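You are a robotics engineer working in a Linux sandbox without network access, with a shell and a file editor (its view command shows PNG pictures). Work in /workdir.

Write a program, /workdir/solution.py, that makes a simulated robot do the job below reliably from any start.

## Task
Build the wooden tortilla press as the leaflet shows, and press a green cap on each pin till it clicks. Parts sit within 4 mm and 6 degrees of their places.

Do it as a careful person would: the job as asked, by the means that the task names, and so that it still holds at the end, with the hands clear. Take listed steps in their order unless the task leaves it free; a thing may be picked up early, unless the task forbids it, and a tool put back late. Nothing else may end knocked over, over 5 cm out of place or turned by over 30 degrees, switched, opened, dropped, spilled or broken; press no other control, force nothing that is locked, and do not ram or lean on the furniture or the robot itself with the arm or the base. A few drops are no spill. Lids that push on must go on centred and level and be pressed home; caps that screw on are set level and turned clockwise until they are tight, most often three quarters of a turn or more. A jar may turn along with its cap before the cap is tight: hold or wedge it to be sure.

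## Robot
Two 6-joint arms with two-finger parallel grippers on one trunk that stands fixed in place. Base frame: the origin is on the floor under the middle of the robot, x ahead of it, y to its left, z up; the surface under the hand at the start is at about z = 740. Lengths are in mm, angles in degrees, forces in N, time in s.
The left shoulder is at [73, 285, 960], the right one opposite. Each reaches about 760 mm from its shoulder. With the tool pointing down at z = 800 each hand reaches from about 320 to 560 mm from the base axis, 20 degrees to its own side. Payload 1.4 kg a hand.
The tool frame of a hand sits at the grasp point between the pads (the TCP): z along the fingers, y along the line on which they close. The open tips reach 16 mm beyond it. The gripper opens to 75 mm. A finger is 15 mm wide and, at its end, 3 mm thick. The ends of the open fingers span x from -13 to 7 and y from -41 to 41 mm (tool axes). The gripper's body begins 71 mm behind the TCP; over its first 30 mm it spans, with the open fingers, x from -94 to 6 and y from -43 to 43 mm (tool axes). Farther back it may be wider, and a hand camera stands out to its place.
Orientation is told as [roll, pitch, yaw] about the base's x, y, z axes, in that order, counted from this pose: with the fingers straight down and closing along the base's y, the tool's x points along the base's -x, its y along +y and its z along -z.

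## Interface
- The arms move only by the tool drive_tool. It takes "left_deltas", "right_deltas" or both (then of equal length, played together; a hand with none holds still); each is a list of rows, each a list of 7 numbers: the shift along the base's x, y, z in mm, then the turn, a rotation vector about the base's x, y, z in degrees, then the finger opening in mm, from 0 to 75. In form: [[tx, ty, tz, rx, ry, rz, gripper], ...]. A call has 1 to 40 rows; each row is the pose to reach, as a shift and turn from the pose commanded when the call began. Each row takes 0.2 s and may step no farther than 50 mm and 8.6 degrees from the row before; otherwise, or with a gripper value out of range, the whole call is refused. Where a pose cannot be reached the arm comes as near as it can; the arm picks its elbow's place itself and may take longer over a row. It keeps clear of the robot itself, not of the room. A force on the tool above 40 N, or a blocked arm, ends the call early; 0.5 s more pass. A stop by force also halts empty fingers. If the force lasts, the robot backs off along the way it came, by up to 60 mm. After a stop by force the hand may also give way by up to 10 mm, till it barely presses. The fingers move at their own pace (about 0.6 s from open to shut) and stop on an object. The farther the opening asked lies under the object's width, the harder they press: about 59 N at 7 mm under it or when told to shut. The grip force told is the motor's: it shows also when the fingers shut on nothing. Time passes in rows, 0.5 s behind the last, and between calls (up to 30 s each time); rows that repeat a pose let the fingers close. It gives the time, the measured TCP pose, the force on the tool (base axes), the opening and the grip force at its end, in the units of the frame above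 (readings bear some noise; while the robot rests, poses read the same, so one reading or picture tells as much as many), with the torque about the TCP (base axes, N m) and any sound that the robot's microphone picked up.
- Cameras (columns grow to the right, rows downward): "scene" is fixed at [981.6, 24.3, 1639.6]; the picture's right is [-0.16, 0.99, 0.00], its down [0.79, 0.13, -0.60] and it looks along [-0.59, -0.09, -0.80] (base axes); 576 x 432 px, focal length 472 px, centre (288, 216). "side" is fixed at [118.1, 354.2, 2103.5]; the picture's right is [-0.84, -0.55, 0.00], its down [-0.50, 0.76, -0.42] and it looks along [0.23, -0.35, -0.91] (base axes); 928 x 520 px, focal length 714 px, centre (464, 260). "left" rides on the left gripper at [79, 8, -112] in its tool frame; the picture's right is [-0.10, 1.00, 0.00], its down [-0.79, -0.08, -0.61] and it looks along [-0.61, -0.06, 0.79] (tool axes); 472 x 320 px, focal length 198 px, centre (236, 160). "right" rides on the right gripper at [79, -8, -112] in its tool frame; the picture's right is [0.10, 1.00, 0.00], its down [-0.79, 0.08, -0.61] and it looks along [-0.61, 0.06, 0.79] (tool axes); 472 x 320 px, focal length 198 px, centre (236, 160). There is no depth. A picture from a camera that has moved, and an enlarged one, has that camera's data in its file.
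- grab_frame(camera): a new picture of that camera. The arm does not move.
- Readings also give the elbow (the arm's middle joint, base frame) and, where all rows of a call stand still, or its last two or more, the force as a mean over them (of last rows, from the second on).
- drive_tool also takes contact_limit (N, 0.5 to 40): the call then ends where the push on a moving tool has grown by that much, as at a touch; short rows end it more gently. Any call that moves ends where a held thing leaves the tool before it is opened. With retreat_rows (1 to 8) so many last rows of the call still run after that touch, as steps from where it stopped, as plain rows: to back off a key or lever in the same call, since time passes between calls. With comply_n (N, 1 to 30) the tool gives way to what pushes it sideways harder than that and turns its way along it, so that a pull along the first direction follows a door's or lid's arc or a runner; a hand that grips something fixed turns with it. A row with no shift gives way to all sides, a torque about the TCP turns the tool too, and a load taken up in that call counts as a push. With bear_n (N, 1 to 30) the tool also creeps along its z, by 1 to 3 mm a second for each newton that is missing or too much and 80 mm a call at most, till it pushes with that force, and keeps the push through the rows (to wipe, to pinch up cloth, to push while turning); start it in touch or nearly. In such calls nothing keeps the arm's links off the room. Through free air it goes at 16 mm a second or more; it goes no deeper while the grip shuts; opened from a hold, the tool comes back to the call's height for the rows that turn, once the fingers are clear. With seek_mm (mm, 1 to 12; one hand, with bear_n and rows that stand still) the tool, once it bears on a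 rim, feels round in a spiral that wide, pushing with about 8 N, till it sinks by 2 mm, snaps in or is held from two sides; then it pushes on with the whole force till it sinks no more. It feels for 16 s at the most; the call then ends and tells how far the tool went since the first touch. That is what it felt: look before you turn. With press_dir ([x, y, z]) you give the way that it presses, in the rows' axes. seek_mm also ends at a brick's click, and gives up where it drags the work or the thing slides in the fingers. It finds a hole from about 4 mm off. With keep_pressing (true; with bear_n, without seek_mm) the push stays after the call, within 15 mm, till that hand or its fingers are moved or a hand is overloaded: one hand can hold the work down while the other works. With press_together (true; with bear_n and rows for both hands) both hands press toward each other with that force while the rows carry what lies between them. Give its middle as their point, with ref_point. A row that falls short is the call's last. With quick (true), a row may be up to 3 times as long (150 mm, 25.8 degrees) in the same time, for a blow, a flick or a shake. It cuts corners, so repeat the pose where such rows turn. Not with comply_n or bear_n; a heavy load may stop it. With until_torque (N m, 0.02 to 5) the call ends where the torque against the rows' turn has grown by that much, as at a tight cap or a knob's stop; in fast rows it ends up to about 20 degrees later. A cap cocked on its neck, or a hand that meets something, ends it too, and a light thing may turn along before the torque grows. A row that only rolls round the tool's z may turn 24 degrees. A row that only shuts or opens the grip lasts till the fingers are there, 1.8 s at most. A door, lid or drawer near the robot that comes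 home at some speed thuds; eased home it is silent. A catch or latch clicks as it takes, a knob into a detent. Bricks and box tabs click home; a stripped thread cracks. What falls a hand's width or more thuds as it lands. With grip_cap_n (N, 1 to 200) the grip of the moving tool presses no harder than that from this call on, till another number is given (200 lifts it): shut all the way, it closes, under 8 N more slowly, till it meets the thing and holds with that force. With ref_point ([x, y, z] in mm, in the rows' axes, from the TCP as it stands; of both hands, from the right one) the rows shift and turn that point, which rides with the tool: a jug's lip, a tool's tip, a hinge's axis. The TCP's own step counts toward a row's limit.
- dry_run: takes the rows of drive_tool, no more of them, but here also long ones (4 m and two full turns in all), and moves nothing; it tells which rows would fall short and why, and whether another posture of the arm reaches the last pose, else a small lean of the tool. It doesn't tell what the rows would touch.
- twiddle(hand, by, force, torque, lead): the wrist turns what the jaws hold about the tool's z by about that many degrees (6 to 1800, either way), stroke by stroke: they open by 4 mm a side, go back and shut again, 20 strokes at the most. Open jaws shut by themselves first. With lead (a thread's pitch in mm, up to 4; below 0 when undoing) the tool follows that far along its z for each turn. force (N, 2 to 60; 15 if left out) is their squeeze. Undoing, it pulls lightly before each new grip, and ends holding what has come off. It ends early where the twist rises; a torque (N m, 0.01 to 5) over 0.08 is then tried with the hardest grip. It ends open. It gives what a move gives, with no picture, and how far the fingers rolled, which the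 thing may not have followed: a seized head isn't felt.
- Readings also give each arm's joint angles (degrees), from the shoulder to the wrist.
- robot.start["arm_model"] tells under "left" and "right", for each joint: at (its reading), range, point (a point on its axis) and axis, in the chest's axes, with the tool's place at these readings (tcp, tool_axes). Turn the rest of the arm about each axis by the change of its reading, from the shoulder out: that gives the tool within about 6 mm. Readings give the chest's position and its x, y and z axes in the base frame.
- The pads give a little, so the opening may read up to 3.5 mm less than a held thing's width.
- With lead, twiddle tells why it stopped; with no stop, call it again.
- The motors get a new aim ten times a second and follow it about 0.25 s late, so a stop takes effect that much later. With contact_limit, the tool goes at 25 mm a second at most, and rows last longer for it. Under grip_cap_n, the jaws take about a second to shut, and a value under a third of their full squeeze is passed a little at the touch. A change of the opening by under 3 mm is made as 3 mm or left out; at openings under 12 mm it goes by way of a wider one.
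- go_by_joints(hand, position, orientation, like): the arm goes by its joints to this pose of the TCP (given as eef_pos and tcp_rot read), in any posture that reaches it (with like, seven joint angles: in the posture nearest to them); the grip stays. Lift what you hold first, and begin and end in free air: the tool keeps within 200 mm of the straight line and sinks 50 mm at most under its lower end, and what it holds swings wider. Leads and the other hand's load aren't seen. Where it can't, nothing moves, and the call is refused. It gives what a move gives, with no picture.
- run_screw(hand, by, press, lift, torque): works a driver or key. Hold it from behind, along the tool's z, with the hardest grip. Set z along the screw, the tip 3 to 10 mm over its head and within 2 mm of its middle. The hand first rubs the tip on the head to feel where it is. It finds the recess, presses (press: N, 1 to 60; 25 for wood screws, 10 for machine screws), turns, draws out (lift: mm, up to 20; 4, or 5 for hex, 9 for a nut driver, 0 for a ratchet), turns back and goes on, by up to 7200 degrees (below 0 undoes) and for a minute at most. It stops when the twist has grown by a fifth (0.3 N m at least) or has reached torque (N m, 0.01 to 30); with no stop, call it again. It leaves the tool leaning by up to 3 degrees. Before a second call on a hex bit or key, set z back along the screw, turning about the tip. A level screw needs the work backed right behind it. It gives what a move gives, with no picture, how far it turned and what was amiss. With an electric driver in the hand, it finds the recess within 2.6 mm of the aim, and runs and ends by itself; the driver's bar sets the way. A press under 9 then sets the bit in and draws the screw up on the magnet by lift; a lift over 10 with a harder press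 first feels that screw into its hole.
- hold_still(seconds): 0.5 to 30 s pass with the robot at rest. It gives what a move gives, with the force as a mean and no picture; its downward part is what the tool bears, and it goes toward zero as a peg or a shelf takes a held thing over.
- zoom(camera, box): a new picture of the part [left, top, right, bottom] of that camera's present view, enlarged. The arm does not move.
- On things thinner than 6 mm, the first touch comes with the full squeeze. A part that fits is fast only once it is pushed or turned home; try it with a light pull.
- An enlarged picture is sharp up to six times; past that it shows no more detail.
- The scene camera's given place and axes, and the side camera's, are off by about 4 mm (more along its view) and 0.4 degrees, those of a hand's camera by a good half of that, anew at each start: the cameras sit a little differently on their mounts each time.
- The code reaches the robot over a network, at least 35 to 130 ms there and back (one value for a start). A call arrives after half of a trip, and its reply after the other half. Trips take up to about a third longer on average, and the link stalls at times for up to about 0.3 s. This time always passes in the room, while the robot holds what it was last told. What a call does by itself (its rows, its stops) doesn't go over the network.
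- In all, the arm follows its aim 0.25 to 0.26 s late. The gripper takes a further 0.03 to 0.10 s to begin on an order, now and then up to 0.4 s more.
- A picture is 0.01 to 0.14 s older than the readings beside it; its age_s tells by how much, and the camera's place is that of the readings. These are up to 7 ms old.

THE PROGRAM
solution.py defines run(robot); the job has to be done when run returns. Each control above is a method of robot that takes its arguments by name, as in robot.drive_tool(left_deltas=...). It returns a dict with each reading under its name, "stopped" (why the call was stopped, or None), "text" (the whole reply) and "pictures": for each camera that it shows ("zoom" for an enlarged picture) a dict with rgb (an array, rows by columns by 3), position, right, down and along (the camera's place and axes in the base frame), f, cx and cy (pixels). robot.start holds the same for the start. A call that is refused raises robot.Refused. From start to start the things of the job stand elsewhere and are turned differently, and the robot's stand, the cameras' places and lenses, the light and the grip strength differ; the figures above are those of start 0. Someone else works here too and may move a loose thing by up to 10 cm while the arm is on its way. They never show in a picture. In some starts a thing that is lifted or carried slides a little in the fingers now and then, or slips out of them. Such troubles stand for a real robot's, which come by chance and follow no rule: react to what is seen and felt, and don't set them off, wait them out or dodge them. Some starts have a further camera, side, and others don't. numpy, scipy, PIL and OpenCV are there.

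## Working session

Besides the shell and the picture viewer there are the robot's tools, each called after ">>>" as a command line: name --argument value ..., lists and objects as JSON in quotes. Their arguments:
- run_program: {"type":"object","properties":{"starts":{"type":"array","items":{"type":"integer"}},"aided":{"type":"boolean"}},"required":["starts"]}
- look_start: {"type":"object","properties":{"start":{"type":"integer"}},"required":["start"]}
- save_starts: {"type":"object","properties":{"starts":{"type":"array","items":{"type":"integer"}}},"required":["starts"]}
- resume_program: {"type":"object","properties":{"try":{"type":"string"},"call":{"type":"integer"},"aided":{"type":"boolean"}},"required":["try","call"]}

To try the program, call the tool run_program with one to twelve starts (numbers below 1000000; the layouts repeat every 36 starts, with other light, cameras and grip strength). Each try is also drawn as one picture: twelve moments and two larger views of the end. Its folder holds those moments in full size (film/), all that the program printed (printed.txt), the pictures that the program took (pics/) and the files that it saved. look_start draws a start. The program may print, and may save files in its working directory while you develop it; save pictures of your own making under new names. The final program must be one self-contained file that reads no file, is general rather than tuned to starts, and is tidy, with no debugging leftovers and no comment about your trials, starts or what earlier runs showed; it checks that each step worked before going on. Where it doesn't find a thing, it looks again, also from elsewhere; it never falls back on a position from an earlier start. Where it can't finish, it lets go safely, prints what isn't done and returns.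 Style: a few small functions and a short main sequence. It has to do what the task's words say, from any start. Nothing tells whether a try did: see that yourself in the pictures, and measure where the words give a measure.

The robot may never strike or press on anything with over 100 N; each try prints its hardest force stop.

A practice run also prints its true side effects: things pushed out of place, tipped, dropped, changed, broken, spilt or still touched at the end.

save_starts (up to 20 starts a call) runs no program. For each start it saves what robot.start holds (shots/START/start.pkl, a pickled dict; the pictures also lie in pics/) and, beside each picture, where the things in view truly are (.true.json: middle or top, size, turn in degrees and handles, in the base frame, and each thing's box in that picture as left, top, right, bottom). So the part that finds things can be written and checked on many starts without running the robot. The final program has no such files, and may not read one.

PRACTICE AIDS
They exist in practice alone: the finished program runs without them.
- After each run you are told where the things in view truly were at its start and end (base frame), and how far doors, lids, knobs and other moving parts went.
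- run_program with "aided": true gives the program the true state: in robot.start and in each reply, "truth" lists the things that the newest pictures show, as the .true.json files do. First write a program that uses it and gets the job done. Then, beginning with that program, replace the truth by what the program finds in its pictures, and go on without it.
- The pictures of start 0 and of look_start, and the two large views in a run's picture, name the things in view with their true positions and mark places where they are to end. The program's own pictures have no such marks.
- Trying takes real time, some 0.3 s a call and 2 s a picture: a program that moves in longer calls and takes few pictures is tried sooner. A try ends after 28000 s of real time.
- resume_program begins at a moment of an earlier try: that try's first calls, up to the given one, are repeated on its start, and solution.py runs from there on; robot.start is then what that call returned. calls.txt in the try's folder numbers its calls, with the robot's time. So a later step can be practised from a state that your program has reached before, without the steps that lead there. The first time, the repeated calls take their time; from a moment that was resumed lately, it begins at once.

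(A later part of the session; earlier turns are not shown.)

```bash
cd /workdir; cat lib/e_rig.py lib/f_motion.py lib/g_look.py
```

```text
# ---------------------------------------------------------------- driving and looking

class Rig:
    """The robot with its two arms, its fixed cameras, and the things that it knows of."""

    def __init__(self, robot):
        self.robot, self.heard, self.setbacks, self.busy = robot, [], 0, None
        self.left, self.right = self.arms = [Arm(name, robot.start) for name in ('left', 'right')]
        self.lenses = robot.start['pictures']
        self.fixed = [Body(name, None, picture_pose(picture), spread(4, 0.4))
                      for name, picture in self.lenses.items() if name not in ('left', 'right')]
        self.stage, self.parts = Part('stage', stage_shape(), DARK, [0 * X]), make_parts()
        self.furniture, self.keep_out = [], []

    def other(self, arm):
        return self.left if arm is self.right else self.right

    def holder(self, part):
        return next((arm for arm in self.arms if arm.held is part), None)

    def placed(self):
        return [part for part in self.parts if part.local is not None]

    def things(self):
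        return self.furniture + self.keep_out + [self.stage] + self.placed()

    def obstacles(self, arm):
        return [thing for thing in self.things() if thing is not arm.held] + self.other(arm).solids()

    def clicked(self):
        return any('snap' in line or 'click' in line for line in self.heard)

    def hear(self, reply):
        self.heard += [line for line in reply['text'].splitlines() if line.startswith('heard')]
        if 'heard' in reply['text']: note('TEXT', [l for l in reply['text'].splitlines() if 'heard' in l])
        return reply

    def take(self, reply):
        for arm in self.arms:
            arm.read(reply)
        return self.hear(reply)

    def drive(self, paths, **options):
        """Plays lists of joint aims, one for each arm that is to move."""
        length = max(map(len, paths.values()))
        paths = {arm: np.array([arm.aim, *path] + [path[-1]] * (length - len(path))) for arm, path in paths.items()}
        splits = np.ceil(np.max([stride(arm, path, 46, 8) for arm, path in paths.items()], 0) + 1e-6)
        marks = np.concatenate([k + np.arange(1, n + 1) / n for k, n in enumerate(splits)])
        for first in range(0, len(marks), 40):
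            rows = {}
            for arm, path in paths.items():
                aims = np.array([np.interp(marks[first:first + 40], range(length + 1), joint) for joint in path.T]).T
                start, poses = arm.ideal_tool(arm.aim), arm.ideal_tool(aims)
                rows[arm.name + '_deltas'] = np.c_[poses[:, :3, 3] - start[:3, 3], rotvec(poses @ inv(start)),
                                                   np.full(len(aims), arm.grip)].tolist()
                arm.aim = aims[-1]
            reply = self.take(self.robot.drive_tool(**rows, **options))
            if reply['stopped'] or 'out of reach' in reply['text']:
                note('STOPPED', reply['stopped'], [line for line in reply['text'].split('\n') if not line.startswith(('left_', 'right_', 'chest'))])
                for arm in paths:
                    self.regain(arm, reply)
                raise Setback(reply['stopped'] or 'a move fell short')
        return reply

    def regain(self, arm, reply):
        """After a call that ended early, makes the arm aim at where it is."""
        arm.aim = arm.q
        self.take(self.robot.go_by_joints(hand=arm.name, position=list(reply[arm.name + '_eef_pos']),
                                          orientation=list(reply[arm.name + '_tcp_rot'])))

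    def blockers(self, camera):
        return [body for arm in self.arms for body in arm.solids()[:1 if arm.camera is camera else None]]

    def snap(self, camera, point=None, span=None):
        """A view from the camera; with a span, enlarged to show about that many mm around the point."""
        blockers = self.blockers(camera)
        if span is None:
            return View(self.hear(self.robot.grab_frame(camera=camera.name))['pictures'][camera.name], camera, blockers)
        whole = View(self.lenses[camera.name], camera)
        (pixel,), (depth,) = whole.project(point[None])
        half = whole.size / 2 * np.clip(span * whole.f / depth / whole.size[1], 1 / 6, 1)
        pixel = np.clip(pixel, half, whole.size - half)
        box = np.round(np.r_[pixel - half, pixel + half]).tolist()
        return View(self.hear(self.robot.zoom(camera=camera.name, box=box))['pictures']['zoom'], camera, blockers)


def stride(arm, postures, shift, turn):
    """How many times that shift or turn the tool moves from each posture to the next."""
    poses = arm.ideal_tool(postures)
    moves = gap(poses[:-1], poses[1:])
    return np.maximum(norm(moves[:, :3], axis=1) / shift, norm(moves[:, 3:], axis=1) / turn)


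def steps(arm, start, end, shift=35, turn=7):
    """Postures from start to end, at most that many mm and degrees apart."""
    count = int(8 * stride(arm, np.linspace(start, end, 9), shift, turn).max()) + 1
    return list(np.linspace(start, end, count + 1)[1:])


# ---------------------------------------------------------------- moving

PARKED = np.array([-25, -10, 100, 70, 90, 0.])
STILL, HERE = np.zeros(3), np.eye(4)
TRUNK = Body('trunk', Shape([((-95, -440, 853), (160, 440, 893))] + [((20, y - 40, 893), (100, y + 40, 1000)) for y in (-300, 300)],
                            pitch=999), HERE)


def clearance(movers, obstacles, most=30.0):
    """The least distance between the movers, at each of their many poses, and the obstacles."""
    least = np.full(len(movers[0].local), most)
    for mover in movers:
        skin, middle, half = mover.shape.skin, mover.shape.middle, mover.shape.half
        for body in obstacles:
            local = inv(body.T) @ mover.local
            centres, extents = carry(local, [middle])[:, 0], np.abs(local[:, :3, :3]) @ half
            for low, high in body.shape.boxes:
                near = np.maximum(low - centres - extents, centres - extents - high).max(1) < least
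                if near.any():
                    points = np.float32(local[near, :3, :3]) @ np.float32(skin.T) + np.float32(local[near, :3, 3:])
                    apart = np.maximum(np.float32(low)[:, None] - points, points - np.float32(high)[:, None])
                    least[near] = np.minimum(least[near], apart.max(1).min(1))
    return least


def strain(q):
    """How near postures are to the joints' limits and to a stretched elbow; infinite if too near."""
    room = np.nan_to_num(np.minimum(q - LOWER - (0, 0, 20, 0, 0, 0), UPPER - q))
    return np.where(room.min(-1) > 6, np.exp(np.minimum(6 - room, 0) / 10).sum(-1), np.inf)


def room_from_robot(solids):
    """The room between the hand and the rest of the robot, of which the last centimetres count less."""
    hand, upper_arm, forearm, wrist, camera = solids
    folded = [Body('', body.shape, inv(upper_arm.local) @ body.local) for body in (hand, camera)]
    room = np.minimum(clearance([hand, forearm, wrist, camera], [TRUNK], 42.0),
                      clearance(folded, [Body('', upper_arm.shape, HERE)], 42.0))
    return np.maximum(room - 12, room / 4)


def room_along(rig, arm, postures):
    solids = arm.solids(postures, max(arm.width, arm.grip))
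    load = [Body('load', arm.held.shape, solids[0].local @ arm.grasp())] if arm.held else []
    room = np.minimum(clearance(solids + load, rig.obstacles(arm)), room_from_robot(solids))
    return np.minimum(room, clearance(load, [TRUNK])) if load else room


def route(rig, arm, goal):
    """Joint aims that take the arm to the goal, well clear of everything."""
    ends = np.array([arm.q, goal])
    end_room, end_places = room_along(rig, arm, ends), arm.ideal_tool(ends)[:, :3, 3]
    for attempt in range(80):
        vias = ends + attempt ** 0.5 * (RANDOM.normal(0, 2, (2, 6)) * (attempt > 3) + (0, -7, 0, 5, 0, 0))
        stops = [arm.q, *vias[:2 * (attempt > 0)], goal]
        if np.isinf(strain(vias)).any() and attempt:
            continue
        path = np.array([q for a, b in itertools.pairwise(stops) for q in steps(arm, a, b, 15, 4)])
        away = norm(arm.ideal_tool(path)[:, None, :3, 3] - end_places, axis=-1)
        if (room_along(rig, arm, path) >= np.minimum((end_room - 3 + 0.15 * away).min(1), 25 - attempt / 6)).all():
            return [q for a, b in itertools.pairwise(stops) for q in steps(arm, a, b)]
    raise Setback(f'no free way for the {arm.name} arm')


def travel(rig, arm, goal):
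    """Goes round all obstacles to a posture, and eases into it."""
    if np.isnan(goal).any():
        raise Setback(f'out of the {arm.name} arm\'s reach')
    path = np.array([arm.q, *route(rig, arm, goal)])
    last = np.linspace(path[-2], goal, 11)[[5, 8, 9, 10]]
    play(rig, arm, np.vstack([path[1:-1], last]))


def aims_for(arm, postures, force=STILL, tip=HERE):
    """Aims that make the joints pass through the postures in spite of friction and load."""
    ahead = postures[np.minimum(np.arange(len(postures)) + 1, len(postures) - 1)]
    behind = np.vstack([arm.q, arm.q, postures])[:len(postures)]
    lags = arm.lag(postures, np.clip((ahead - behind) / 0.12, -1, 1))
    return np.clip(postures + lags + arm.give(postures, force, tip), LOWER + 3, UPPER - 3)


def play(rig, arm, postures, force=STILL, tip=HERE):
    """Goes through the postures, and learns from the last stretch how far the joints trail."""
    if np.isnan(postures).any():
        raise Setback(f'out of the {arm.name} arm\'s reach')
    stretch = postures[-1] - np.vstack([arm.q, postures])[-6:][0]
    reply = rig.drive({arm: aims_for(arm, postures, force, tip)})
    arm.drags += 0.25 * np.clip(postures[-1] - arm.q, -0.6, 0.6) * (np.outer((-1, 1), stretch) > 2)
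    return reply


def glide(rig, arm, target, tip=HERE, force=STILL, pace=5.0):
    """Moves the tip (a frame riding on the tool) straight to the target, by about pace mm a row."""
    start = arm.tool @ tip
    way = gap(start, target)
    count = int(max(norm(way[:3]), 3 * norm(way[3:])) / pace) + 2
    shares = np.r_[0.02, np.arange(1, count) / (count - 0.6), 1]
    return play(rig, arm, arm.solve(nudge(start, np.outer(shares, way)) @ inv(tip)), force, tip)


def creep(rig, arm, target, tip, within, force=STILL):
    """A short step toward the target, by those of the sticky joints that are likeliest to bring the tip within the bounds."""
    here, within = arm.tool @ tip, np.array(within)
    miss, slopes = gap(here, target) / within, arm.jacobian(arm.true_frames(arm.q), here) / within[:, None]
    used = grid(*[(0, 1)] * 6)[1:]
    changes = np.linalg.pinv(slopes * used[:, None]) @ miss * used
    scatter = used * JUMP * norm(slopes, axis=0) * np.where(changes * arm.lean < 0, 1.5, 1)
    change = changes[np.argmin(norm(miss - changes @ slopes.T, axis=1) ** 2 + norm(scatter, axis=1) ** 2)]
    way, rest = np.sign(change), arm.q + arm.give(arm.q, STILL, tip)
    lag = np.where(way * (arm.aim - rest - arm.lag(arm.q, way)) > 0, arm.aim - rest, arm.lag(arm.q, way))
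    lag = np.clip(lag, arm.lag(arm.q, -1) - 0.6, arm.lag(arm.q, 1) + 0.6)
    aim = np.clip(arm.q + arm.give(arm.q, force, tip) + lag + change, LOWER + 3, UPPER - 3)
    rig.drive({arm: aim - np.outer((0.8, 0.5, 0.25, 0), change)})


def settle(rig, arm, target, tip=HERE, within=(1, 1, 1, 1, 1, 1), tries=7):
    """Creeps up on the target till the tip is within the bounds."""
    for _ in range(tries):
        if (np.abs(gap(arm.tool @ tip, target)) < within).all():
            return True
        creep(rig, arm, target, tip, within)
    return False


def set_grip(rig, arm, opening):
    arm.grip = float(min(opening, 75))
    rig.drive({arm: [arm.aim] * 4})


def park(rig, arm):
    if norm(arm.q - PARKED) > 10:
        travel(rig, arm, PARKED)


def rise(rig, arm):
    if arm.tool[2, 3] < rig.stage.T[2, 3] + 200:
        travel(rig, arm, arm.q - (0, 20, 0, 0, 0, 0))


# ---------------------------------------------------------------- looking

def take_bearings(rig, views):
    """Places a camera whose pose is still doubtful by the bed and the board."""
    camera, solids = views[0].camera, [rig.stage] + rig.placed()
    start, doubt = camera.local, camera.cov
    swivel(views[0], [rig.stage])
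    camera.cov = spread(np.sqrt(np.diag(doubt)[:3]) + 5, 1)
    fit(views[:1], [rig.stage], [camera], solids)
    camera.cov = spread(3, 0.5)
    share, count = agreement(fit(views, [rig.stage], [camera], solids, (0.5, 0.1)), rig.stage)
    if share > 0.55 and count > 100:
        camera.cov = inv(inv(camera.cov) + inv(doubt))
        return True
    camera.local, camera.cov = start, doubt
    return False


def observe(rig, views, parts=()):
    """Fits the cameras and the given parts to the views; returns the agreement for each view and body."""
    cameras = list(dict.fromkeys([view.camera for view in views] + [part.parent for part in parts if part.parent]))
    found = fit(views, [rig.stage, *parts], cameras + list(parts), [rig.stage] + rig.placed())
    for arm in rig.arms:
        if arm.camera in cameras:
            arm.learn()
    for camera in rig.fixed:
        if camera in cameras:
            camera.cov = camera.cov + spread(0.1, 0.01)
    return found


def sight(rig, camera, points):
    """The share of the points that the camera can see now."""
    view = View(rig.lenses[camera.name], camera)
    solids = [rig.stage] + rig.placed() + rig.blockers(camera)
    return np.mean(view.holds(*view.project(points)) & (first_hit(camera.T[:3, 3], points, solids, 1) > 0.97))


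def fixed_views(rig, point, span):
    """Enlarged views of the point from those fixed cameras that see it."""
    around = point + grid((-20, 20), (-20, 20), (10, 30))
    return [rig.snap(camera, point, span) for camera in rig.fixed if sight(rig, camera, around) > 0.4]


def vantage(rig, arm, point, distance, side=Z):
    """The cost and the posture from which the arm's camera sees the point best, from about that side."""
    back = unit(side + RANDOM.normal(0, 0.5, (1500, 3)))
    right = unit(np.cross(back, RANDOM.normal(size=back.shape)))
    eyes = pose(point + back * distance * RANDOM.uniform(0.9, 1.2, (len(back), 1)))
    eyes[:, :3, :3] = np.stack([right, np.cross(right, back), -back], -1)
    postures = arm.solve(eyes @ spin(X, -17) @ inv(arm.mount))
    costs = strain(postures) + 4 * (1 - back @ unit(side)) + np.nan_to_num(norm(postures - arm.q, axis=1)) / 150
    best = np.argsort(costs)[:min(60, np.isfinite(costs).sum())]
    for k in best[room_along(rig, arm, postures[best]) > 25] if len(best) else ():
        if first_hit(eyes[k, :3, 3], point[None], rig.placed() + rig.other(arm).solids())[0] > 0.85:
            return costs[k], postures[k]
    return np.inf, None


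def overview(rig, point, span, distance=340, side=Z, arms=None):
    """Views of the surroundings of a point from the better placed of the arms, fit to keep."""
    offers = [(*vantage(rig, arm, point, distance, side), arm) for arm in arms or rig.arms]
    _, posture, arm = min(offers, key=lambda offer: offer[0])
    if posture is None:
        return []
    try:
        travel(rig, arm, posture)
    except Setback:
        return []
    views = [rig.snap(arm.camera), rig.snap(arm.camera, point, span)]
    if np.diag(arm.camera.cov)[3:].max() < 0.6:
        observe(rig, views)
    elif take_bearings(rig, views):
        arm.learn()
    else:
        return []
    for view in views:
        view.camera = Body(arm.name, None, arm.camera.T, arm.camera.cov)
    return views
```

```bash
cd /workdir; cat lib/h_find.py lib/i_survey.py lib/k_jobs.py
```

```text
# ---------------------------------------------------------------- finding things

WAYS = np.vstack([Z, spin(Z, np.arange(8) * 22.5)[:, :3, 0]])
CONVINCING = 0.57  # the merit from which a find counts
SIDES = Z, Z - X, Z + X, Z - Y, Z + Y
FLIPS = pose(turn=[0 * X, 180 * Z, 180 * Y, 180 * X])


def likeness(colours, hue):
    """How well colours match a hue, which is given by the logarithms of red and of blue over green."""
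    logs = np.log(colours + 12)
    return np.exp(-0.5 * sum(((logs[..., k] - logs[..., 1] - mean) / width) ** 2 for k, (mean, width) in zip((0, 2), hue)))


def clue_maps(view, known, hue, blur):
    """For each pixel, how clearly an unexplained edge runs by along each of the WAYS, and how well the hue fits."""
    unexplained = np.ones(view.size[::-1], np.float32)
    for body in known:
        _, pixels, _, normals, _, _ = outline(view, body, visible_edges(view, body, known, 3))
        lines = np.stack([pixels + normals[:, ::-1] * (-k, k) for k in (-2.5, 2.5)], 1)
        cv2.polylines(unexplained, list(np.int32(lines)), False, 0, 3)
    columns, rows = np.meshgrid(*(np.float32(np.arange(n) - c) for n, c in zip(view.size, view.centre)))
    normals = [(rows * z - view.f * y, view.f * x - columns * z) for x, y, z in (WAYS @ view.camera.T[:3, :3]).tolist()]
    maps = [edges - 0.7 * cv2.blur(edges, (int(12 * blur),) * 2) for edges in edge_maps(view, normals, blur, unexplained)]
    return np.dstack(maps + [likeness(view.image, hue)])


def free_depth(view, pixels, bodies):
    """How far the view reaches at each pixel before it meets one of the bodies."""
    blocks = grid(*(np.arange(2, n + 2, 4) for n in view.size))
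    ends = carry(view.camera.T, np.c_[(blocks - view.centre) / view.f, np.ones(len(blocks))])
    depths = first_hit(view.camera.T[:3, 3], ends, bodies + view.blockers, 1).reshape(-1, (view.size[1] + 3) // 4)
    return depths[pixels[:, 0] // 4, pixels[:, 1] // 4]


def evidence(views, known, hue, cells, size):
    """For each cell of space, the mean clues from those views in which nothing hides it."""
    total, count = np.zeros((len(cells), len(WAYS) + 1), np.float32), np.full((len(cells), 1), 0.5, np.float32)
    for view in views:
        pixels, depth = view.project(cells)
        seen = np.flatnonzero(view.holds(pixels, depth, 2))
        pixels = pixels[seen].astype(int)
        clear = depth[seen] < free_depth(view, pixels, known) + 2 * size
        if clear.any():
            maps = clue_maps(view, known, hue, 0.5 * size * view.f / np.median(depth[seen]))
            total[seen[clear]] += maps[pixels[clear, 1], pixels[clear, 0]]
            count[seen[clear]] += 1
    return total / count


def floor_under(points, bodies):
    """The height of the highest of the bodies at each point's place."""
    floor = np.full(len(points), -np.inf)
    for body in bodies:
        local = carry(inv(body.T), points)[:, :2]
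        for low, high in body.shape.boxes:
            inside = ((local > low[:2]) & (local < high[:2])).all(1)
            floor[inside] = np.maximum(floor[inside], body.T[2, 3] + high[2])
    return floor


def sunk(shape, T, bodies, depth):
    return bool(clearance([Body('', shape, T[None])], bodies)[0] < -depth)


def candidates(views, known, thing, rests, places, size, most):
    """The poses, among the resting poses at the places, that the views bear out best."""
    shape = thing.shape
    chosen = np.unique(np.c_[shape.points // (3 * size), shape.edge], axis=0, return_index=True)[1]
    chosen = chosen[::len(chosen) // 70 + 1]
    ways = np.abs(shape.along[chosen] @ rests[:, :3, :3].swapaxes(1, 2) @ WAYS.T).argmax(-1)
    ways = np.c_[ways, np.full((len(rests), len(shape.core)), len(WAYS))]
    points = np.round(carry(rests, np.vstack([shape.points[chosen], shape.core])) / size).astype(int)
    steps = np.round(places / size).astype(int)
    low, high = steps.min(0) + points.min((0, 1)), steps.max(0) + points.max((0, 1)) + 1
    cells = (np.indices(high - low).reshape(3, -1).T + low) * size
    clues, strides = evidence(views, known, thing.hue, cells, size).T.ravel(), np.cumprod([1, *(high - low)[:0:-1]])[::-1]
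    starts, scores = (steps - low) @ strides, []
    for shifts in points @ strides + ways * len(cells):
        edges, hues = (sum(clues[starts + k] for k in some) / len(some) for some in np.split(shifts, [len(chosen)]))
        scores.append(edges * (hues + 0.1))
    scores = np.array(scores)
    found = []
    while len(found) < most and scores.max() > 0:
        rest, place = np.unravel_index(scores.argmax(), scores.shape)
        T = moved(rests[rest], places[place])
        alike = np.sum(np.abs(np.sum(rests * rests[rest], 1)[:, :3]), 1) > 2.85
        scores[np.ix_(alike, np.abs(steps - steps[place]).max(1) <= 2)] = -1
        found += [T] * (not sunk(shape, T, known, 5))
    return found


def hole_signs(view, body, solids):
    """Up to 1 for each of the body's holes that the view shows; below 0 where it shows a plain face instead."""
    marks, signs = body.shape.points[body.shape.flat], 0
    for side in np.unique(np.sign(marks[:, 0])):
        rim = marks[np.sign(marks[:, 0]) == side]
        points = carry(body.T, np.vstack([rim.mean(0) + size * (rim - rim.mean(0)) for size in (0.45, 1.6)]))
        pixels, depth = view.project(points)
        if view.holds(pixels, depth).all() and (first_hit(view.camera.T[:3, 3], points, solids + view.blockers, 0.3) > 1).all():
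            inside, around = np.median(np.log(view.image[tuple(pixels[:, ::-1].astype(int).T)] + 12).reshape(2, -1, 3), 1)
            clearness = np.clip(np.sqrt(np.linalg.eigvalsh(np.cov(pixels.T))[0] + 1e-6) / 2 - 0.4, 0, 1)
            signs += clearness * min(np.abs(inside - around).max() / 0.22 - 0.8, 1)
    return signs


def audition(views, known, part, T, leeway):
    """Fits a copy of the part, starting from T; returns how well it does, and the copy."""
    axes = np.kron(np.eye(2), T[:3, :3])
    trial = Body(part.name, part.shape, T, axes.T @ leeway @ axes)
    share, count = agreement(fit(views, [trial], [trial], known + [trial], (1, 0.4, 0.15, 0.05)), trial)
    merit = share * count / (count + 20) + 0.15 * np.tanh(sum(hole_signs(view, trial, known + [trial]) for view in views))
    core, hues = carry(trial.T, part.shape.core), [0]
    for view in views:
        pixels, depth = view.project(core)
        seen = view.holds(pixels, depth) & (first_hit(view.camera.T[:3, 3], core, known + view.blockers, 1) > 1)
        hues.extend(likeness(view.image[tuple(pixels[seen, ::-1].astype(int).T)], part.hue))
    return merit * min(1, 0.5 + np.mean(hues)) * (not sunk(part.shape, trial.T, known, 3)), trial


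def find(rig, part, views, middle, reach):
    """The likeliest pose of the part within reach of the middle, its merit, and its lead over the part turned round."""
    known, size = [rig.stage] + [other for other in rig.placed() if other is not part], part.grain
    places = middle * (1, 1, 0) + grid(*(np.arange(-r, r, size) for r in reach), [0])
    places[:, 2] = floor_under(places, [rig.stage] + rig.furniture)
    places, trials = places[np.isfinite(places[:, 2])], [(0, Body(part.name, None, pose(middle)))]
    for rests, leeway in ((part.rests, spread((size, size, 2), (2, 2, 8))), (part.leans, spread(6, 8))):
        turned = (spin(Z, np.arange(0, 360, part.yaw_step))[:, None] @ rests).reshape(-1, 4, 4)
        if len(places) and best_of(trials)[0] < CONVINCING:
            guesses = candidates(views, known, part, turned, places, size, part.guesses)
            trials += [audition(views, known, part, T, leeway) for T in guesses]
            trials += [audition(views, known, part, best_of(trials)[1].T @ flip, leeway) for flip in FLIPS]
    merit, best = best_of(trials)
    rivals = [m for m, t in trials[-len(FLIPS):] if norm(carry(t.T - best.T, part.shape.hole)) > 10]
    note(part.name, np.array([t[0] for t in trials]), max(rivals, default=0))
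    return best, merit, merit - max(rivals, default=0)


def best_of(trials):
    return max(trials, key=lambda trial: trial[0])


def locate(rig, part, middle, reach, views=(), sides=SIDES):
    """Looks for the part, in the views and then from one side after the other, till it is found."""
    views, focus, span = list(views), middle, 2 * min(*reach, 170) + 2 * part.shape.half.max()
    for side in [None] * bool(views) + list(sides):
        if side is not None:
            views += overview(rig, focus, span, max(200, 0.9 * span), side) + fixed_views(rig, focus, span)
        best, merit, lead = find(rig, part, views, middle, reach)
        if merit > CONVINCING:
            part.local, part.cov, part.unsure = best.local, best.cov, lead < 0.11 or merit < 0.7
            return
        if merit > 0.4:
            focus = best.T[:3, 3]


def make_sure(rig, part):
    """Looks at a part from close by, and for its hole from either end, till it is clear how it lies."""
    views, part.last_seen = [], part.T[:3, 3]
    for T in part.T @ FLIPS:
        hole = carry(T, part.shape.hole)[0]
        views += overview(rig, hole, 130, 200, 1.1 * Z - T[:3, 0]) + fixed_views(rig, hole, 130)
        best, merit, lead = find(rig, part, views, part.last_seen, (16, 16))
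        if merit > CONVINCING and lead > 0.09:
            break
    part.local, part.cov, part.unsure = best.local if merit > CONVINCING else None, best.cov, False


def remeasure(rig, arm, part, doubt, point=None, hosts=()):
    """Measures the part anew from close by, with the parts that are to take it; tells whether it was there."""
    span, point = (60 + 2 * part.shape.half.max(), part.T[:3, 3]) if point is None else (110, point)
    views = [rig.snap(arm.camera), rig.snap(arm.camera, point, span)] + fixed_views(rig, point, span)
    before, part.cov = part.local, part.cov + doubt
    for host in hosts:
        host.cov = host.cov + spread(0.3, 0.4)
    share, count = agreement(observe(rig, views, [part, *hosts]), part)
    note('  confirm', part.name, share, count, gap(before, part.local), np.sqrt(np.diag(part.cov)))
    if share < 0.72:
        trials = [(share, part.local)]
        for step in RANDOM.multivariate_normal(np.zeros(6), 6 * doubt, 12):
            part.local, part.cov = nudge(before, step), 3 * doubt
            trials.append((agreement(fit(views, [part], [part], [rig.stage] + rig.placed()), part)[0], part.local))
        part.local, part.cov = best_of(trials)[1], doubt
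        share, count = agreement(observe(rig, views, [part, *hosts]), part)
        note('  again', part.name, share, count, gap(before, part.local), np.array([t[0] for t in trials]))
    if share < 0.6 or count < 25:
        part.local, part.cov = before, doubt
    return part.local is not before


def confirm(rig, arm, part, *details):
    if not remeasure(rig, arm, part, *details):
        raise Setback(f'the {part.name} is not where it should be')


TABLE = (-260, -900, -100), (600, 500, -12)
LAUNDRY = ((-200, -700, -12), (22, -478, 32)), ((100, -700, -12), (280, -475, 42))
KEEP_OUT = ((-260, -700, 0), (200, 450, 105)), ((130, -400, 0), (500, 400, 140)), ((220, -400, 0), (500, 400, 260))


def find_stage(rig):
    """Finds the board and the bed with the fixed cameras, and places these cameras by them."""
    places, yaws = grid(np.arange(300, 700, 6), np.arange(-400, 400, 6), [752]), spin(Z, np.arange(-8, 9, 1.5))
    for swing in (0, -35, 20):
        rig.drive({arm: steps(arm, arm.aim, PARKED + (swing, 0, 0, 0, 0, 0)) for arm in rig.arms})
        views, trials = [rig.snap(camera) for camera in rig.fixed], []
        for view in views:
            for T in candidates([view], [], rig.stage, yaws, places, 6, 3):
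                trial = Body('stage', rig.stage.shape, T, spread((6, 6, 3), (0.4, 0.4, 1)))
                share, count = agreement(fit([view], [trial], [trial]), trial)
                trials.append(((share - 0.45) * count, pose([*trial.T[:2, 3], 752], rotvec(trial.T) * Z)))
        merit, rig.stage.local = best_of(trials)
        if merit > 30:
            middle = rig.stage.T[:3, 3]
            rig.fixed = [v.camera for v in views if take_bearings(rig, [v, rig.snap(v.camera, middle, 400)])]
            rig.furniture = [Body('table', Shape([TABLE, *LAUNDRY], pitch=999), rig.stage.T)]
            return
    raise Setback('the press bed is not to be seen')


def survey(rig):
    """Views of the whole work place."""
    spots = carry(rig.stage.T, [(-60, -250, 0), (-60, 0, 0), (-60, 250, 0)])
    views = [rig.snap(camera, spot, 520) for camera in rig.fixed for spot in spots]
    for arm, spots in ((rig.right, [(0, -100), (-130, -130), (-130, -370), (100, -400), (120, -150)]),
                       (rig.left, [(0, 60), (-140, 120), (0, 290), (130, 60)])):
        for x, y in spots:
            views += overview(rig, carry(rig.stage.T, [(x, y, 20)])[0], 250, arms=[arm])
        park(rig, arm)
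    return views


def find_parts(rig):
    """Finds the parts whose places are not known, keeping high above them, then settles which way round they lie."""
    def missing():
        return [part for part in rig.parts if part.local is None]

    views, rig.keep_out = [], [Body('anything', Shape(KEEP_OUT, pitch=999), rig.stage.T)]
    try:
        for part in missing():
            if part.last_seen is not None:
                locate(rig, part, part.last_seen, (140, 140), sides=SIDES[:3])
        for sides in ((), SIDES[:1], SIDES[1:]):
            views += survey(rig) if missing() else []
            for part in missing():
                middle, reach = ((260, 0, 0), (100, 250)) if part.name == 'leaflet' else ((0, -50, 0), (240, 480))
                locate(rig, part, carry(rig.stage.T, [middle])[0], reach, views, sides)
    finally:
        rig.keep_out = []
    for part in rig.placed():
        if part.unsure and not missing():
            make_sure(rig, part)
    if missing():
        raise Setback(f'the {missing()[0].name} is not to be found')


# ---------------------------------------------------------------- the steps of the leaflet

@dataclasses.dataclass
class Job:
    """One part's place in the press, in the bed's frame."""
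    name: str
    place: tuple
    turns: np.ndarray  # the turns that leave the part as it was
    way: np.ndarray  # along which it goes in
    depth: float  # how far it goes from first touch to its place
    lead: tuple  # its point that goes in first
    leeway: tuple  # how far it may be off its place, in mm and degrees
    hosts: tuple = ()  # the jobs whose parts take this one
    part: Part = None

    def seat(self, rig):
        shifts = [carry(host.part.T - rig.stage.T @ pose(host.place), host.part.shape.hole)[0] for host in self.hosts]
        return moved(rig.stage.T @ pose(self.place), sum(shifts, STILL) / max(1, len(shifts)))

    def seats(self, rig):
        """Poses at which the hand may let go; a pin may be left short of its place, to be pushed home by its head."""
        if not self.way[0]:
            return self.seat(rig) @ self.turns
        shorts = np.outer((3, 17) if self.name == 'pin' else [3], -self.way)
        return (self.seat(rig) @ pose(shorts[:, None], np.outer(np.arange(0, 360, 15), X))).reshape(-1, 4, 4)

    def left(self, rig, poses):
        """How far a part at the pose(s) still has to go in."""
        return (self.seat(rig) - poses)[..., :3, 3] @ rig.stage.T[:3, :3] @ self.way

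    def way_out(self, rig, poses):
        return np.multiply.outer(self.left(rig, poses) - self.depth - 12, rig.stage.T[:3, :3] @ self.way)

    def lift(self, rig, part):
        """The shift that frees a part once it is gripped."""
        return self.way_out(rig, part.T) if self.engages(rig, part) else LIFT

    def nearest_turn(self, rig, part):
        return self.turns[norm(gap(self.seat(rig), part.T @ self.turns)[:, 3:], axis=1).argmin()]

    def miss(self, rig, part):
        """Shift and turn from the place to the part."""
        return gap(self.seat(rig), part.T @ self.nearest_turn(rig, part)) * (1, 1, 1, 1 - abs(self.way[0]), 1, 1)

    def candidates(self, rig):
        loose = [part for part in rig.placed() if part.name == self.name and not part.fitted]
        return [part for part in loose if rig.holder(part) or self.engages(rig, part)] or loose

    def check(self, rig):
        """Whether the step is done: a part sits free in the place, or a cap has clicked onto its pin."""
        for part in self.candidates(rig) if self.part is None else ():
            sits = (np.abs(self.miss(rig, part)) <= self.leeway).all()
            if self.engages(rig, part): note('  miss', self.name, self.miss(rig, part))
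            if not rig.holder(part) and (rig.clicked() and self.engages(rig, part) if self.name == 'cap' else sits):
                self.part, part.fitted, part.local = part, True, part.T @ self.nearest_turn(rig, part)
        return self.part is not None

    def engages(self, rig, part):
        miss = self.miss(rig, part)
        return norm(np.cross(miss[:3], self.way)) < 10 and abs(miss[:3] @ self.way) < self.depth and norm(miss[3:]) < 15


def leaflet_steps():
    half, eighth = spin(Z, np.array([0, 180])), spin(X, np.arange(0, 360, 45))
    posts = [Job(name, (x, y, 4.2 + height / 2), half, -Z, 23.8, (0, 0, -height / 2), (2.5, 2.5, 1.5, 4, 4, 4))
             for x in (21.8, -21.8) for name, y, height in (('tall post', -112, 99.8), ('short post', 112, 74.6))]
    tall, short = posts[::2], posts[1::2]
    lid = Job('lid', (0, 0, 28), half[:1], -Z, 29.3, (0, 112, 33.6), (2.5, 1.4, 2, 2, 2, 2), short)
    lever = Job('lever', (0, 11.5, 86), spin(Y, np.array([0, 180])), -Z, 30, (0, -123.5, 0), (2.5, 1.4, 2, 2, 4, 2), tall)
    pins = [Job('pin', (-0.8, y, z), eighth, X, 72, (44, 0, 0), (3, 3, 3, 5, 5, 5), hosts)
            for y, z, hosts in ((112, 61.3, short), (-112, 86.3, tall))]
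    caps = [Job('cap', (40.2, *pin.place[1:]), eighth, -X, 12.3, (-9.3, 0, 0), pin.leeway, [pin]) for pin in pins]
    return [*posts, lid, pins[0], lever, pins[1], *caps]
```

```bash
cd /workdir; cat lib/j_plan.py lib/l_handle.py
```

```text
# ---------------------------------------------------------------- planning

BACK = pose(-45 * Z)  # where the tool stands before it takes hold and after it lets go
LIFT = 45 * Z
HARDEST_PUSH = 28
SLACK = 13  # by which the fingers open wider than what they take


@dataclasses.dataclass
class Move:
    """A part is taken with a grip and brought to a pose, which is its seat or a place to change hands.

    With a skew the hand comes turned by that angle, and the closing fingers swing the part round.
    """
    cost: float
    part: Part
    arm: Arm
    grip: np.ndarray
    width: float
    skew: float
    target: np.ndarray
    final: bool


def swung(poses, centres, angle):
    """The pose(s) turned about the vertical through the centre(s)."""
    return pose(centres) @ spin(Z, angle) @ pose(-centres) @ poses


def skewed(tools, angle):
    return swung(tools, (tools @ PINCH)[..., :3, 3], angle)


def opening(width, skew=0):
    return float(min(75, width + SLACK + 0.85 * abs(skew)))


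def reach_costs(rig, tools, floors, ways_out):
    """For each pose of a part, each arm and each grip: how hard it is to hold it there, to come and to go."""
    corners = np.vstack([grid(*box.T) for box in gripper_shape(40).boxes])
    possible = (tools[..., 2, :3] @ corners.T).min(-1) + tools[..., 2, 3] > floors[:, None]
    costs = np.full((len(tools), 2, tools.shape[1]), np.inf)
    for side, arm in enumerate(rig.arms):
        stages = tools, tools @ BACK, moved(tools, ways_out[:, None])
        costs[:, side][possible] = sum(strain(arm.solve(T[possible])) for T in stages) / 2
    return costs


def push_costs(arm, tools, point, force):
    """How far the soft joints must aim beyond each tool pose to push with the force at the point; infinite if too far."""
    q, costs = arm.solve(tools), np.full(tools.shape[:-2], np.inf)
    reached = np.isfinite(strain(q))
    if reached.any():
        aims = q[reached] + arm.give(q[reached], force, inv(tools[reached]) @ pose(point))
        possible = np.minimum(aims - LOWER - (0, 0, 15, 0, 0, 0), UPPER - aims).min(-1) > 3
        costs[reached] = np.where(possible, norm((arm.ideal_tool(aims) - tools[reached])[:, :3, 3], axis=1) / 50, np.inf)
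    return costs


def crowding(rig, arm, part, tool, width, way_out, skew=0):
    """A cost that rises as the room for the arm runs out when it holds the part with the tool at that pose."""
    things = [thing for thing in rig.things() if thing is not part]
    shut = arm.solids(arm.solve(moved(tool, np.outer((0, 0.2, 0.5, 1), way_out))), width)
    wide = arm.solids(arm.solve(np.array([tool, tool @ pose(-20 * Z), tool @ BACK])), opening(width, skew))
    room = min(np.minimum(clearance(solids, things), room_from_robot(solids)).min() for solids in (shut, wide))
    if skew:
        room = min(room, clearance(wide, [part]).min() - 1)
        if not lies_free(rig, part, swung(part.T, (tool @ PINCH)[:3, 3], skew)):
            return np.inf
    return 1.5 / (room + 1) if room > -0.3 else np.inf


def lies_free(rig, part, T):
    return not sunk(part.shape, T, [rig.stage] + [other for other in rig.placed() if other is not part], 3)


def resting_places(rig, part, turns, count):
    """Poses in which the part can be put down on the board or the bed, clear of the rest."""
    holder, draw = rig.holder(part), np.random.default_rng(rig.setbacks)
    upside = -holder.grasp()[2, :3] if holder else part.T[2, :3]
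    rests = [max(rest @ turns, key=lambda T: T[2, :3] @ upside) for rest in part.rests]
    places = carry(rig.stage.T, draw.uniform((-190, -370, 0), (70, 370, 0), (4000, 3)))
    places[:, 2] = floor_under(places, [rig.stage])
    poses = pose(places, np.outer(draw.uniform(0, 360, 4000), Z)) @ draw.choice(rests, 4000)
    feet = carry(poses, part.shape.middle + part.shape.half * grid(*[(-0.7, 0.7)] * 3))
    poses = poses[(np.abs(floor_under(feet.reshape(-1, 3), [rig.stage]).reshape(-1, 8) - places[:, 2:]) < 1).all(1)]
    poses = poses[clearance([Body('', part.shape, moved(poses, 6 * Z))], [rig.stage]) > 5]
    return poses[clearance([Body('', part.shape, poses)], [p for p in rig.placed() if p is not part]) > 12][:count]


def cheapest_chain(costs, seats):
    """The cheapest list of (pose, arm, grip) from the first pose to a seat, by way of the other poses."""
    onward = np.where(seats, 0, np.inf)
    for _ in range(3):
        carried = (costs + onward[:, None, None]).min(0)
        onward = np.where(seats, 0, 3 + (costs + carried).min((1, 2)))
        onward[0] = np.inf
    carried, chain, at = (costs + onward[:, None, None]).min(0), [], 0
    while not seats[at] and np.isfinite((costs[at] + carried).min()) and len(chain) < 8:
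        side, grip = np.unravel_index((costs[at] + carried).argmin(), carried.shape)
        chain += [(at, side, grip), (at := (costs[:, side, grip] + onward).argmin(), side, grip)]
    return chain if seats[at] else []


def plan(rig, part, job, stopovers, skew):
    """The first move of the cheapest way to bring the part to its seat, with so many places to change hands at."""
    holder, seats = rig.holder(part), job.seats(rig)
    grips, widths = part.grips, part.widths
    extras = part.costs + np.random.default_rng(rig.setbacks).uniform(0, 0.4 * rig.setbacks, len(grips))
    if holder:
        grips, widths, extras = np.r_[grips, [inv(holder.grasp()) @ pose(-2.5 * Z)]], np.r_[widths, holder.width], np.r_[extras, 0]
    poses = np.concatenate([[part.T], seats, resting_places(rig, part, job.turns, stopovers)])
    is_seat = np.isin(np.arange(len(poses)) - 1, range(len(seats)))
    tools, floors = poses[:, None] @ grips, floor_under(poses[:, :3, 3], [rig.stage] + rig.furniture)
    ways_out = np.where(is_seat[:, None], job.way_out(rig, poses), LIFT)
    tools[0], floors[0], ways_out[0] = skewed(tools[0], skew), -np.inf, job.lift(rig, part)
    costs, checked = reach_costs(rig, tools, floors, ways_out) + 0.5, set()
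    costs[is_seat] += extras + job.left(rig, seats)[:, None, None] / 7
    if job.name == 'cap':
        side = int(job.place[1] < 0)
        costs[is_seat, side] += push_costs(rig.arms[side], tools[is_seat], seats[0, :3, 3], HARDEST_PUSH * job.way)
        costs[is_seat, 1 - side] = np.inf
    if holder:
        checked.add(start := (0, rig.arms.index(holder), len(grips) - 1))
        costs[0], costs[start] = np.inf, 0
    while len(checked) < 800 and (chain := cheapest_chain(costs, is_seat)):
        if checked.issuperset(chain):
            at, side, grip = chain[1]
            cost = sum(costs[link] + 1.5 for link in chain) + abs(skew) / 8
            note('plan', part.name, cost, skew, [(int(a), int(s), int(g)) for a, s, g in chain], len(checked))
            return Move(cost, part, rig.arms[side], grips[grip], widths[grip], skew, poses[at], is_seat[at])
        for at, side, grip in set(chain) - checked:
            costs[at, side, grip] += crowding(rig, rig.arms[side], part, tools[at, grip], widths[grip], ways_out[at],
                                              skew * (at == 0)) - 0.5
        checked.update(chain)
    return None


def best_move(rig, parts, job):
    """The cheapest first move for any of the parts: direct if that is easy, with a skew if nothing else will do."""
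    for stopovers, skews in ((0, [0]), (300, [0]), (300, [-15, 15, -25, 25]), (300, [-35, 35, -43, 43])):
        moves = [move for part in parts for skew in skews if (move := plan(rig, part, job, stopovers, skew))]
        best = min(moves, key=lambda move: move.cost, default=None)
        if best and (stopovers or best.cost < 7 + 2 * abs(job.way[0])):
            return best
    return None


def best_drag(rig, posts, job):
    """For posts that no grip can take: the arm, the post, the tool's pose in its hole, and the shift that helps most."""
    offers = []
    for arm, post, heading in itertools.product(rig.arms, posts, np.arange(0, 360, 30)):
        start, shift = post.T, 32 * spin(Z, heading)[:3, 0]
        hole = carry(start, post.shape.hole)[0] + 7 * Z
        x, y, _ = hole - arm.stand[:3, 3]
        tools = pose(hole, np.arctan2(y, x) / RAD * Z) @ spin(Y, np.array([142, 128])) @ inv(FINGERTIP)
        tools = [T for T in tools if np.isfinite(strain(arm.solve(np.array([T, moved(T, shift), T @ BACK])))).all()
                 and crowding(rig, arm, post, T, 0, shift) < np.inf]
        if tools and abs(start[2, 0]) > 0.8 and lies_free(rig, post, moved(start, shift)):
            post.local = moved(start, shift)
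            if move := best_move(rig, [post], job):
                offers.append((-move.cost, arm, post, inv(start) @ tools[0], shift))
            post.local = start
    if not offers:
        raise Setback(f'no way to take the {job.name}')
    return best_of(offers)[1:]


# ---------------------------------------------------------------- handling

def slippage(arm):
    """How far the held part may have slid and swung between the fingers."""
    axes = np.kron(np.eye(2), arm.grasp()[:3, :3])
    return axes.T @ spread((2.5, 0.7, 2.5), (0.8, 4, 0.8)) @ axes


def pick(rig, move, way_out):
    arm, part = move.arm, move.part
    park(rig, rig.other(arm))
    arm.grip, rig.busy = opening(move.width, move.skew), (arm, part)
    travel(rig, arm, arm.solve(skewed(part.T @ move.grip, move.skew) @ BACK))
    confirm(rig, arm, part, spread(2.5, 2.5))
    tool = skewed(part.T @ move.grip, move.skew)
    glide(rig, arm, tool)
    settle(rig, arm, tool, within=(1.5, 1.2, 1.2, 1.5, 1.5, 1.5))
    note('  arrive', gap(tool, arm.tool))
    set_grip(rig, arm, 0)
    note('  width', arm.width)
    if abs(arm.width - move.width) > 4:
        raise Setback(f'the fingers missed the {part.name}')
    part.local = arm.tool @ inv(nudge(move.grip, gap(tool, arm.tool) * (1, 0, 1, 0, 1, 0)))
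    part.attach(arm.camera)
    arm.held, part.cov = part, spread(1, 0.7)
    glide(rig, arm, moved(arm.tool, way_out), pace=7)
    confirm(rig, arm, part, slippage(arm) * (1 + abs(move.skew) / 10))


def release(rig, arm):
    """Lets the support take what the hand holds, opens the fingers and draws them back."""
    part, arm.held = arm.held, None
    rig.drive({arm: np.linspace(arm.aim, arm.q, 3)[1:]})
    if part:
        part.attach(None)
    tool = arm.tool
    if arm.grip == 0:
        set_grip(rig, arm, arm.width + SLACK * (arm.width > 3) + 0.1)
    glide(rig, arm, tool @ BACK)


def put_down(rig, arm, target):
    part = arm.held
    travel(rig, arm, arm.solve(moved(target, 25 * Z) @ inv(arm.grasp())))
    confirm(rig, arm, part, slippage(arm))
    glide(rig, arm, moved(target, 3 * Z), arm.grasp())
    settle(rig, arm, moved(target, 3 * Z), arm.grasp(), (3, 3, 3, 1, 1, 1))
    glide(rig, arm, moved(part.T, (target[2, 3] - part.T[2, 3] - 1.5) * Z), arm.grasp(), pace=2)
    release(rig, arm)
    confirm(rig, arm, part, spread(2, 2))


def drag(rig, arm, post, tool, shift):
    """Draws a lying post along with a fingertip in its hole."""
    park(rig, rig.other(arm))
    arm.grip, rig.busy = 0.0, (arm, post)
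    travel(rig, arm, arm.solve(post.T @ tool @ BACK))
    confirm(rig, arm, post, spread(2.5, 2.5))
    hole = post.T @ tool @ FINGERTIP
    glide(rig, arm, moved(hole, 4 * Z), FINGERTIP)
    settle(rig, arm, moved(hole, 3 * Z), FINGERTIP, [1.5] * 6)
    glide(rig, arm, hole, FINGERTIP, -4 * Z, 1)
    glide(rig, arm, moved(hole, shift), FINGERTIP, 1.6 * unit(shift) - 4 * Z, 3)
    post.local = moved(post.T, ((arm.tool @ FINGERTIP - hole)[:3, 3]) * (1, 1, 0))
    glide(rig, arm, arm.tool @ BACK)
    confirm(rig, arm, post, spread(4, 5))


def bring(rig, job):
    """Takes a part to the job's place, changing the grip on the way where that is needed."""
    parts = job.candidates(rig)
    for _ in range(8):
        move = best_move(rig, parts, job)
        if move is None:
            drag(rig, *best_drag(rig, [part for part in parts if 'post' in part.name and not rig.holder(part)], job))
            continue
        parts = [move.part]
        if not move.arm.held:
            pick(rig, move, job.lift(rig, move.part))
        elif move.final:
            return move
        else:
            put_down(rig, move.arm, move.target)
    raise Setback(f'no good grip on the {job.name}')


class Fitting:
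    """A held part on its way into a job's place; its tip is the point that goes in first."""

    def __init__(self, rig, job, move):
        self.rig, self.arm, self.job = rig, move.arm, job
        self.turn = pose(turn=rotvec(inv(job.seat(rig)) @ move.target))
        self.way, self.hosts = rig.stage.T[:3, :3] @ job.way, [host.part for host in job.hosts]
        self.long = move.part.shape.half.max() > 80
        self.within = np.r_[0.6 + 0.9 * np.abs(job.way), [0.45 if self.long else 1] * 3]

    def goal(self, left):
        return moved(self.job.seat(self.rig) @ self.turn @ pose(self.job.lead), -left * self.way)

    def tip(self):
        return self.arm.grasp() @ pose(self.job.lead)

    def offset(self):
        return (self.goal(0) - self.arm.tool @ self.tip())[:3, 3]

    def left(self):
        return self.offset() @ self.way

    def hover(self):
        travel(self.rig, self.arm, self.arm.solve(self.goal(self.job.depth + 12) @ inv(self.tip())))

    def look(self, doubt):
        confirm(self.rig, self.arm, self.arm.held, doubt, self.goal(self.job.depth)[:3, 3], self.hosts)

    def advance(self, aside, force, end):
        """Goes on in short steps till the part is in or catches."""
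        while (before := self.left()) > end:
            target = moved(self.goal(max(before - 7.5, -1.5)), aside)
            if before > self.job.depth - 1:
                creep(self.rig, self.arm, target, self.tip(), self.within, force)
            else:
                glide(self.rig, self.arm, target, self.tip(), force, 2)
            if self.long and before > self.job.depth - 6:
                self.look(slippage(self.arm) / 4)
            note('    step', gap(self.goal(0), self.arm.tool @ self.tip()))
            if before - self.left() < min(2, before - end) or norm(np.cross(self.offset(), self.way)) > 3.5:
                return

    def insert(self, end):
        """Lines the part up and slides it in till that much is left; where it catches, backs off, looks and tries again."""
        rig, arm, ahead = self.rig, self.arm, self.job.depth + 2.5
        self.look(slippage(arm))
        for stalls in range(12):
            glide(rig, arm, self.goal(ahead), self.tip(), pace=3)
            self.look(slippage(arm) / 9)
            aside = np.cross(self.way, RANDOM.normal(0, 0.2 * min(stalls, 5), 3))
            ok = settle(rig, arm, moved(self.goal(ahead), aside), self.tip(), self.within)
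            note('  lined up', ok, gap(self.goal(0), arm.tool @ self.tip()), aside)
            self.advance(aside, self.way * min(stalls, 5) * (ahead < self.job.depth), end)
            if self.left() < end + 1.5:
                return
            ahead = min(self.left() + 3, self.job.depth + 2.5)
        raise Setback(f'the {arm.held.name} does not go in')
```

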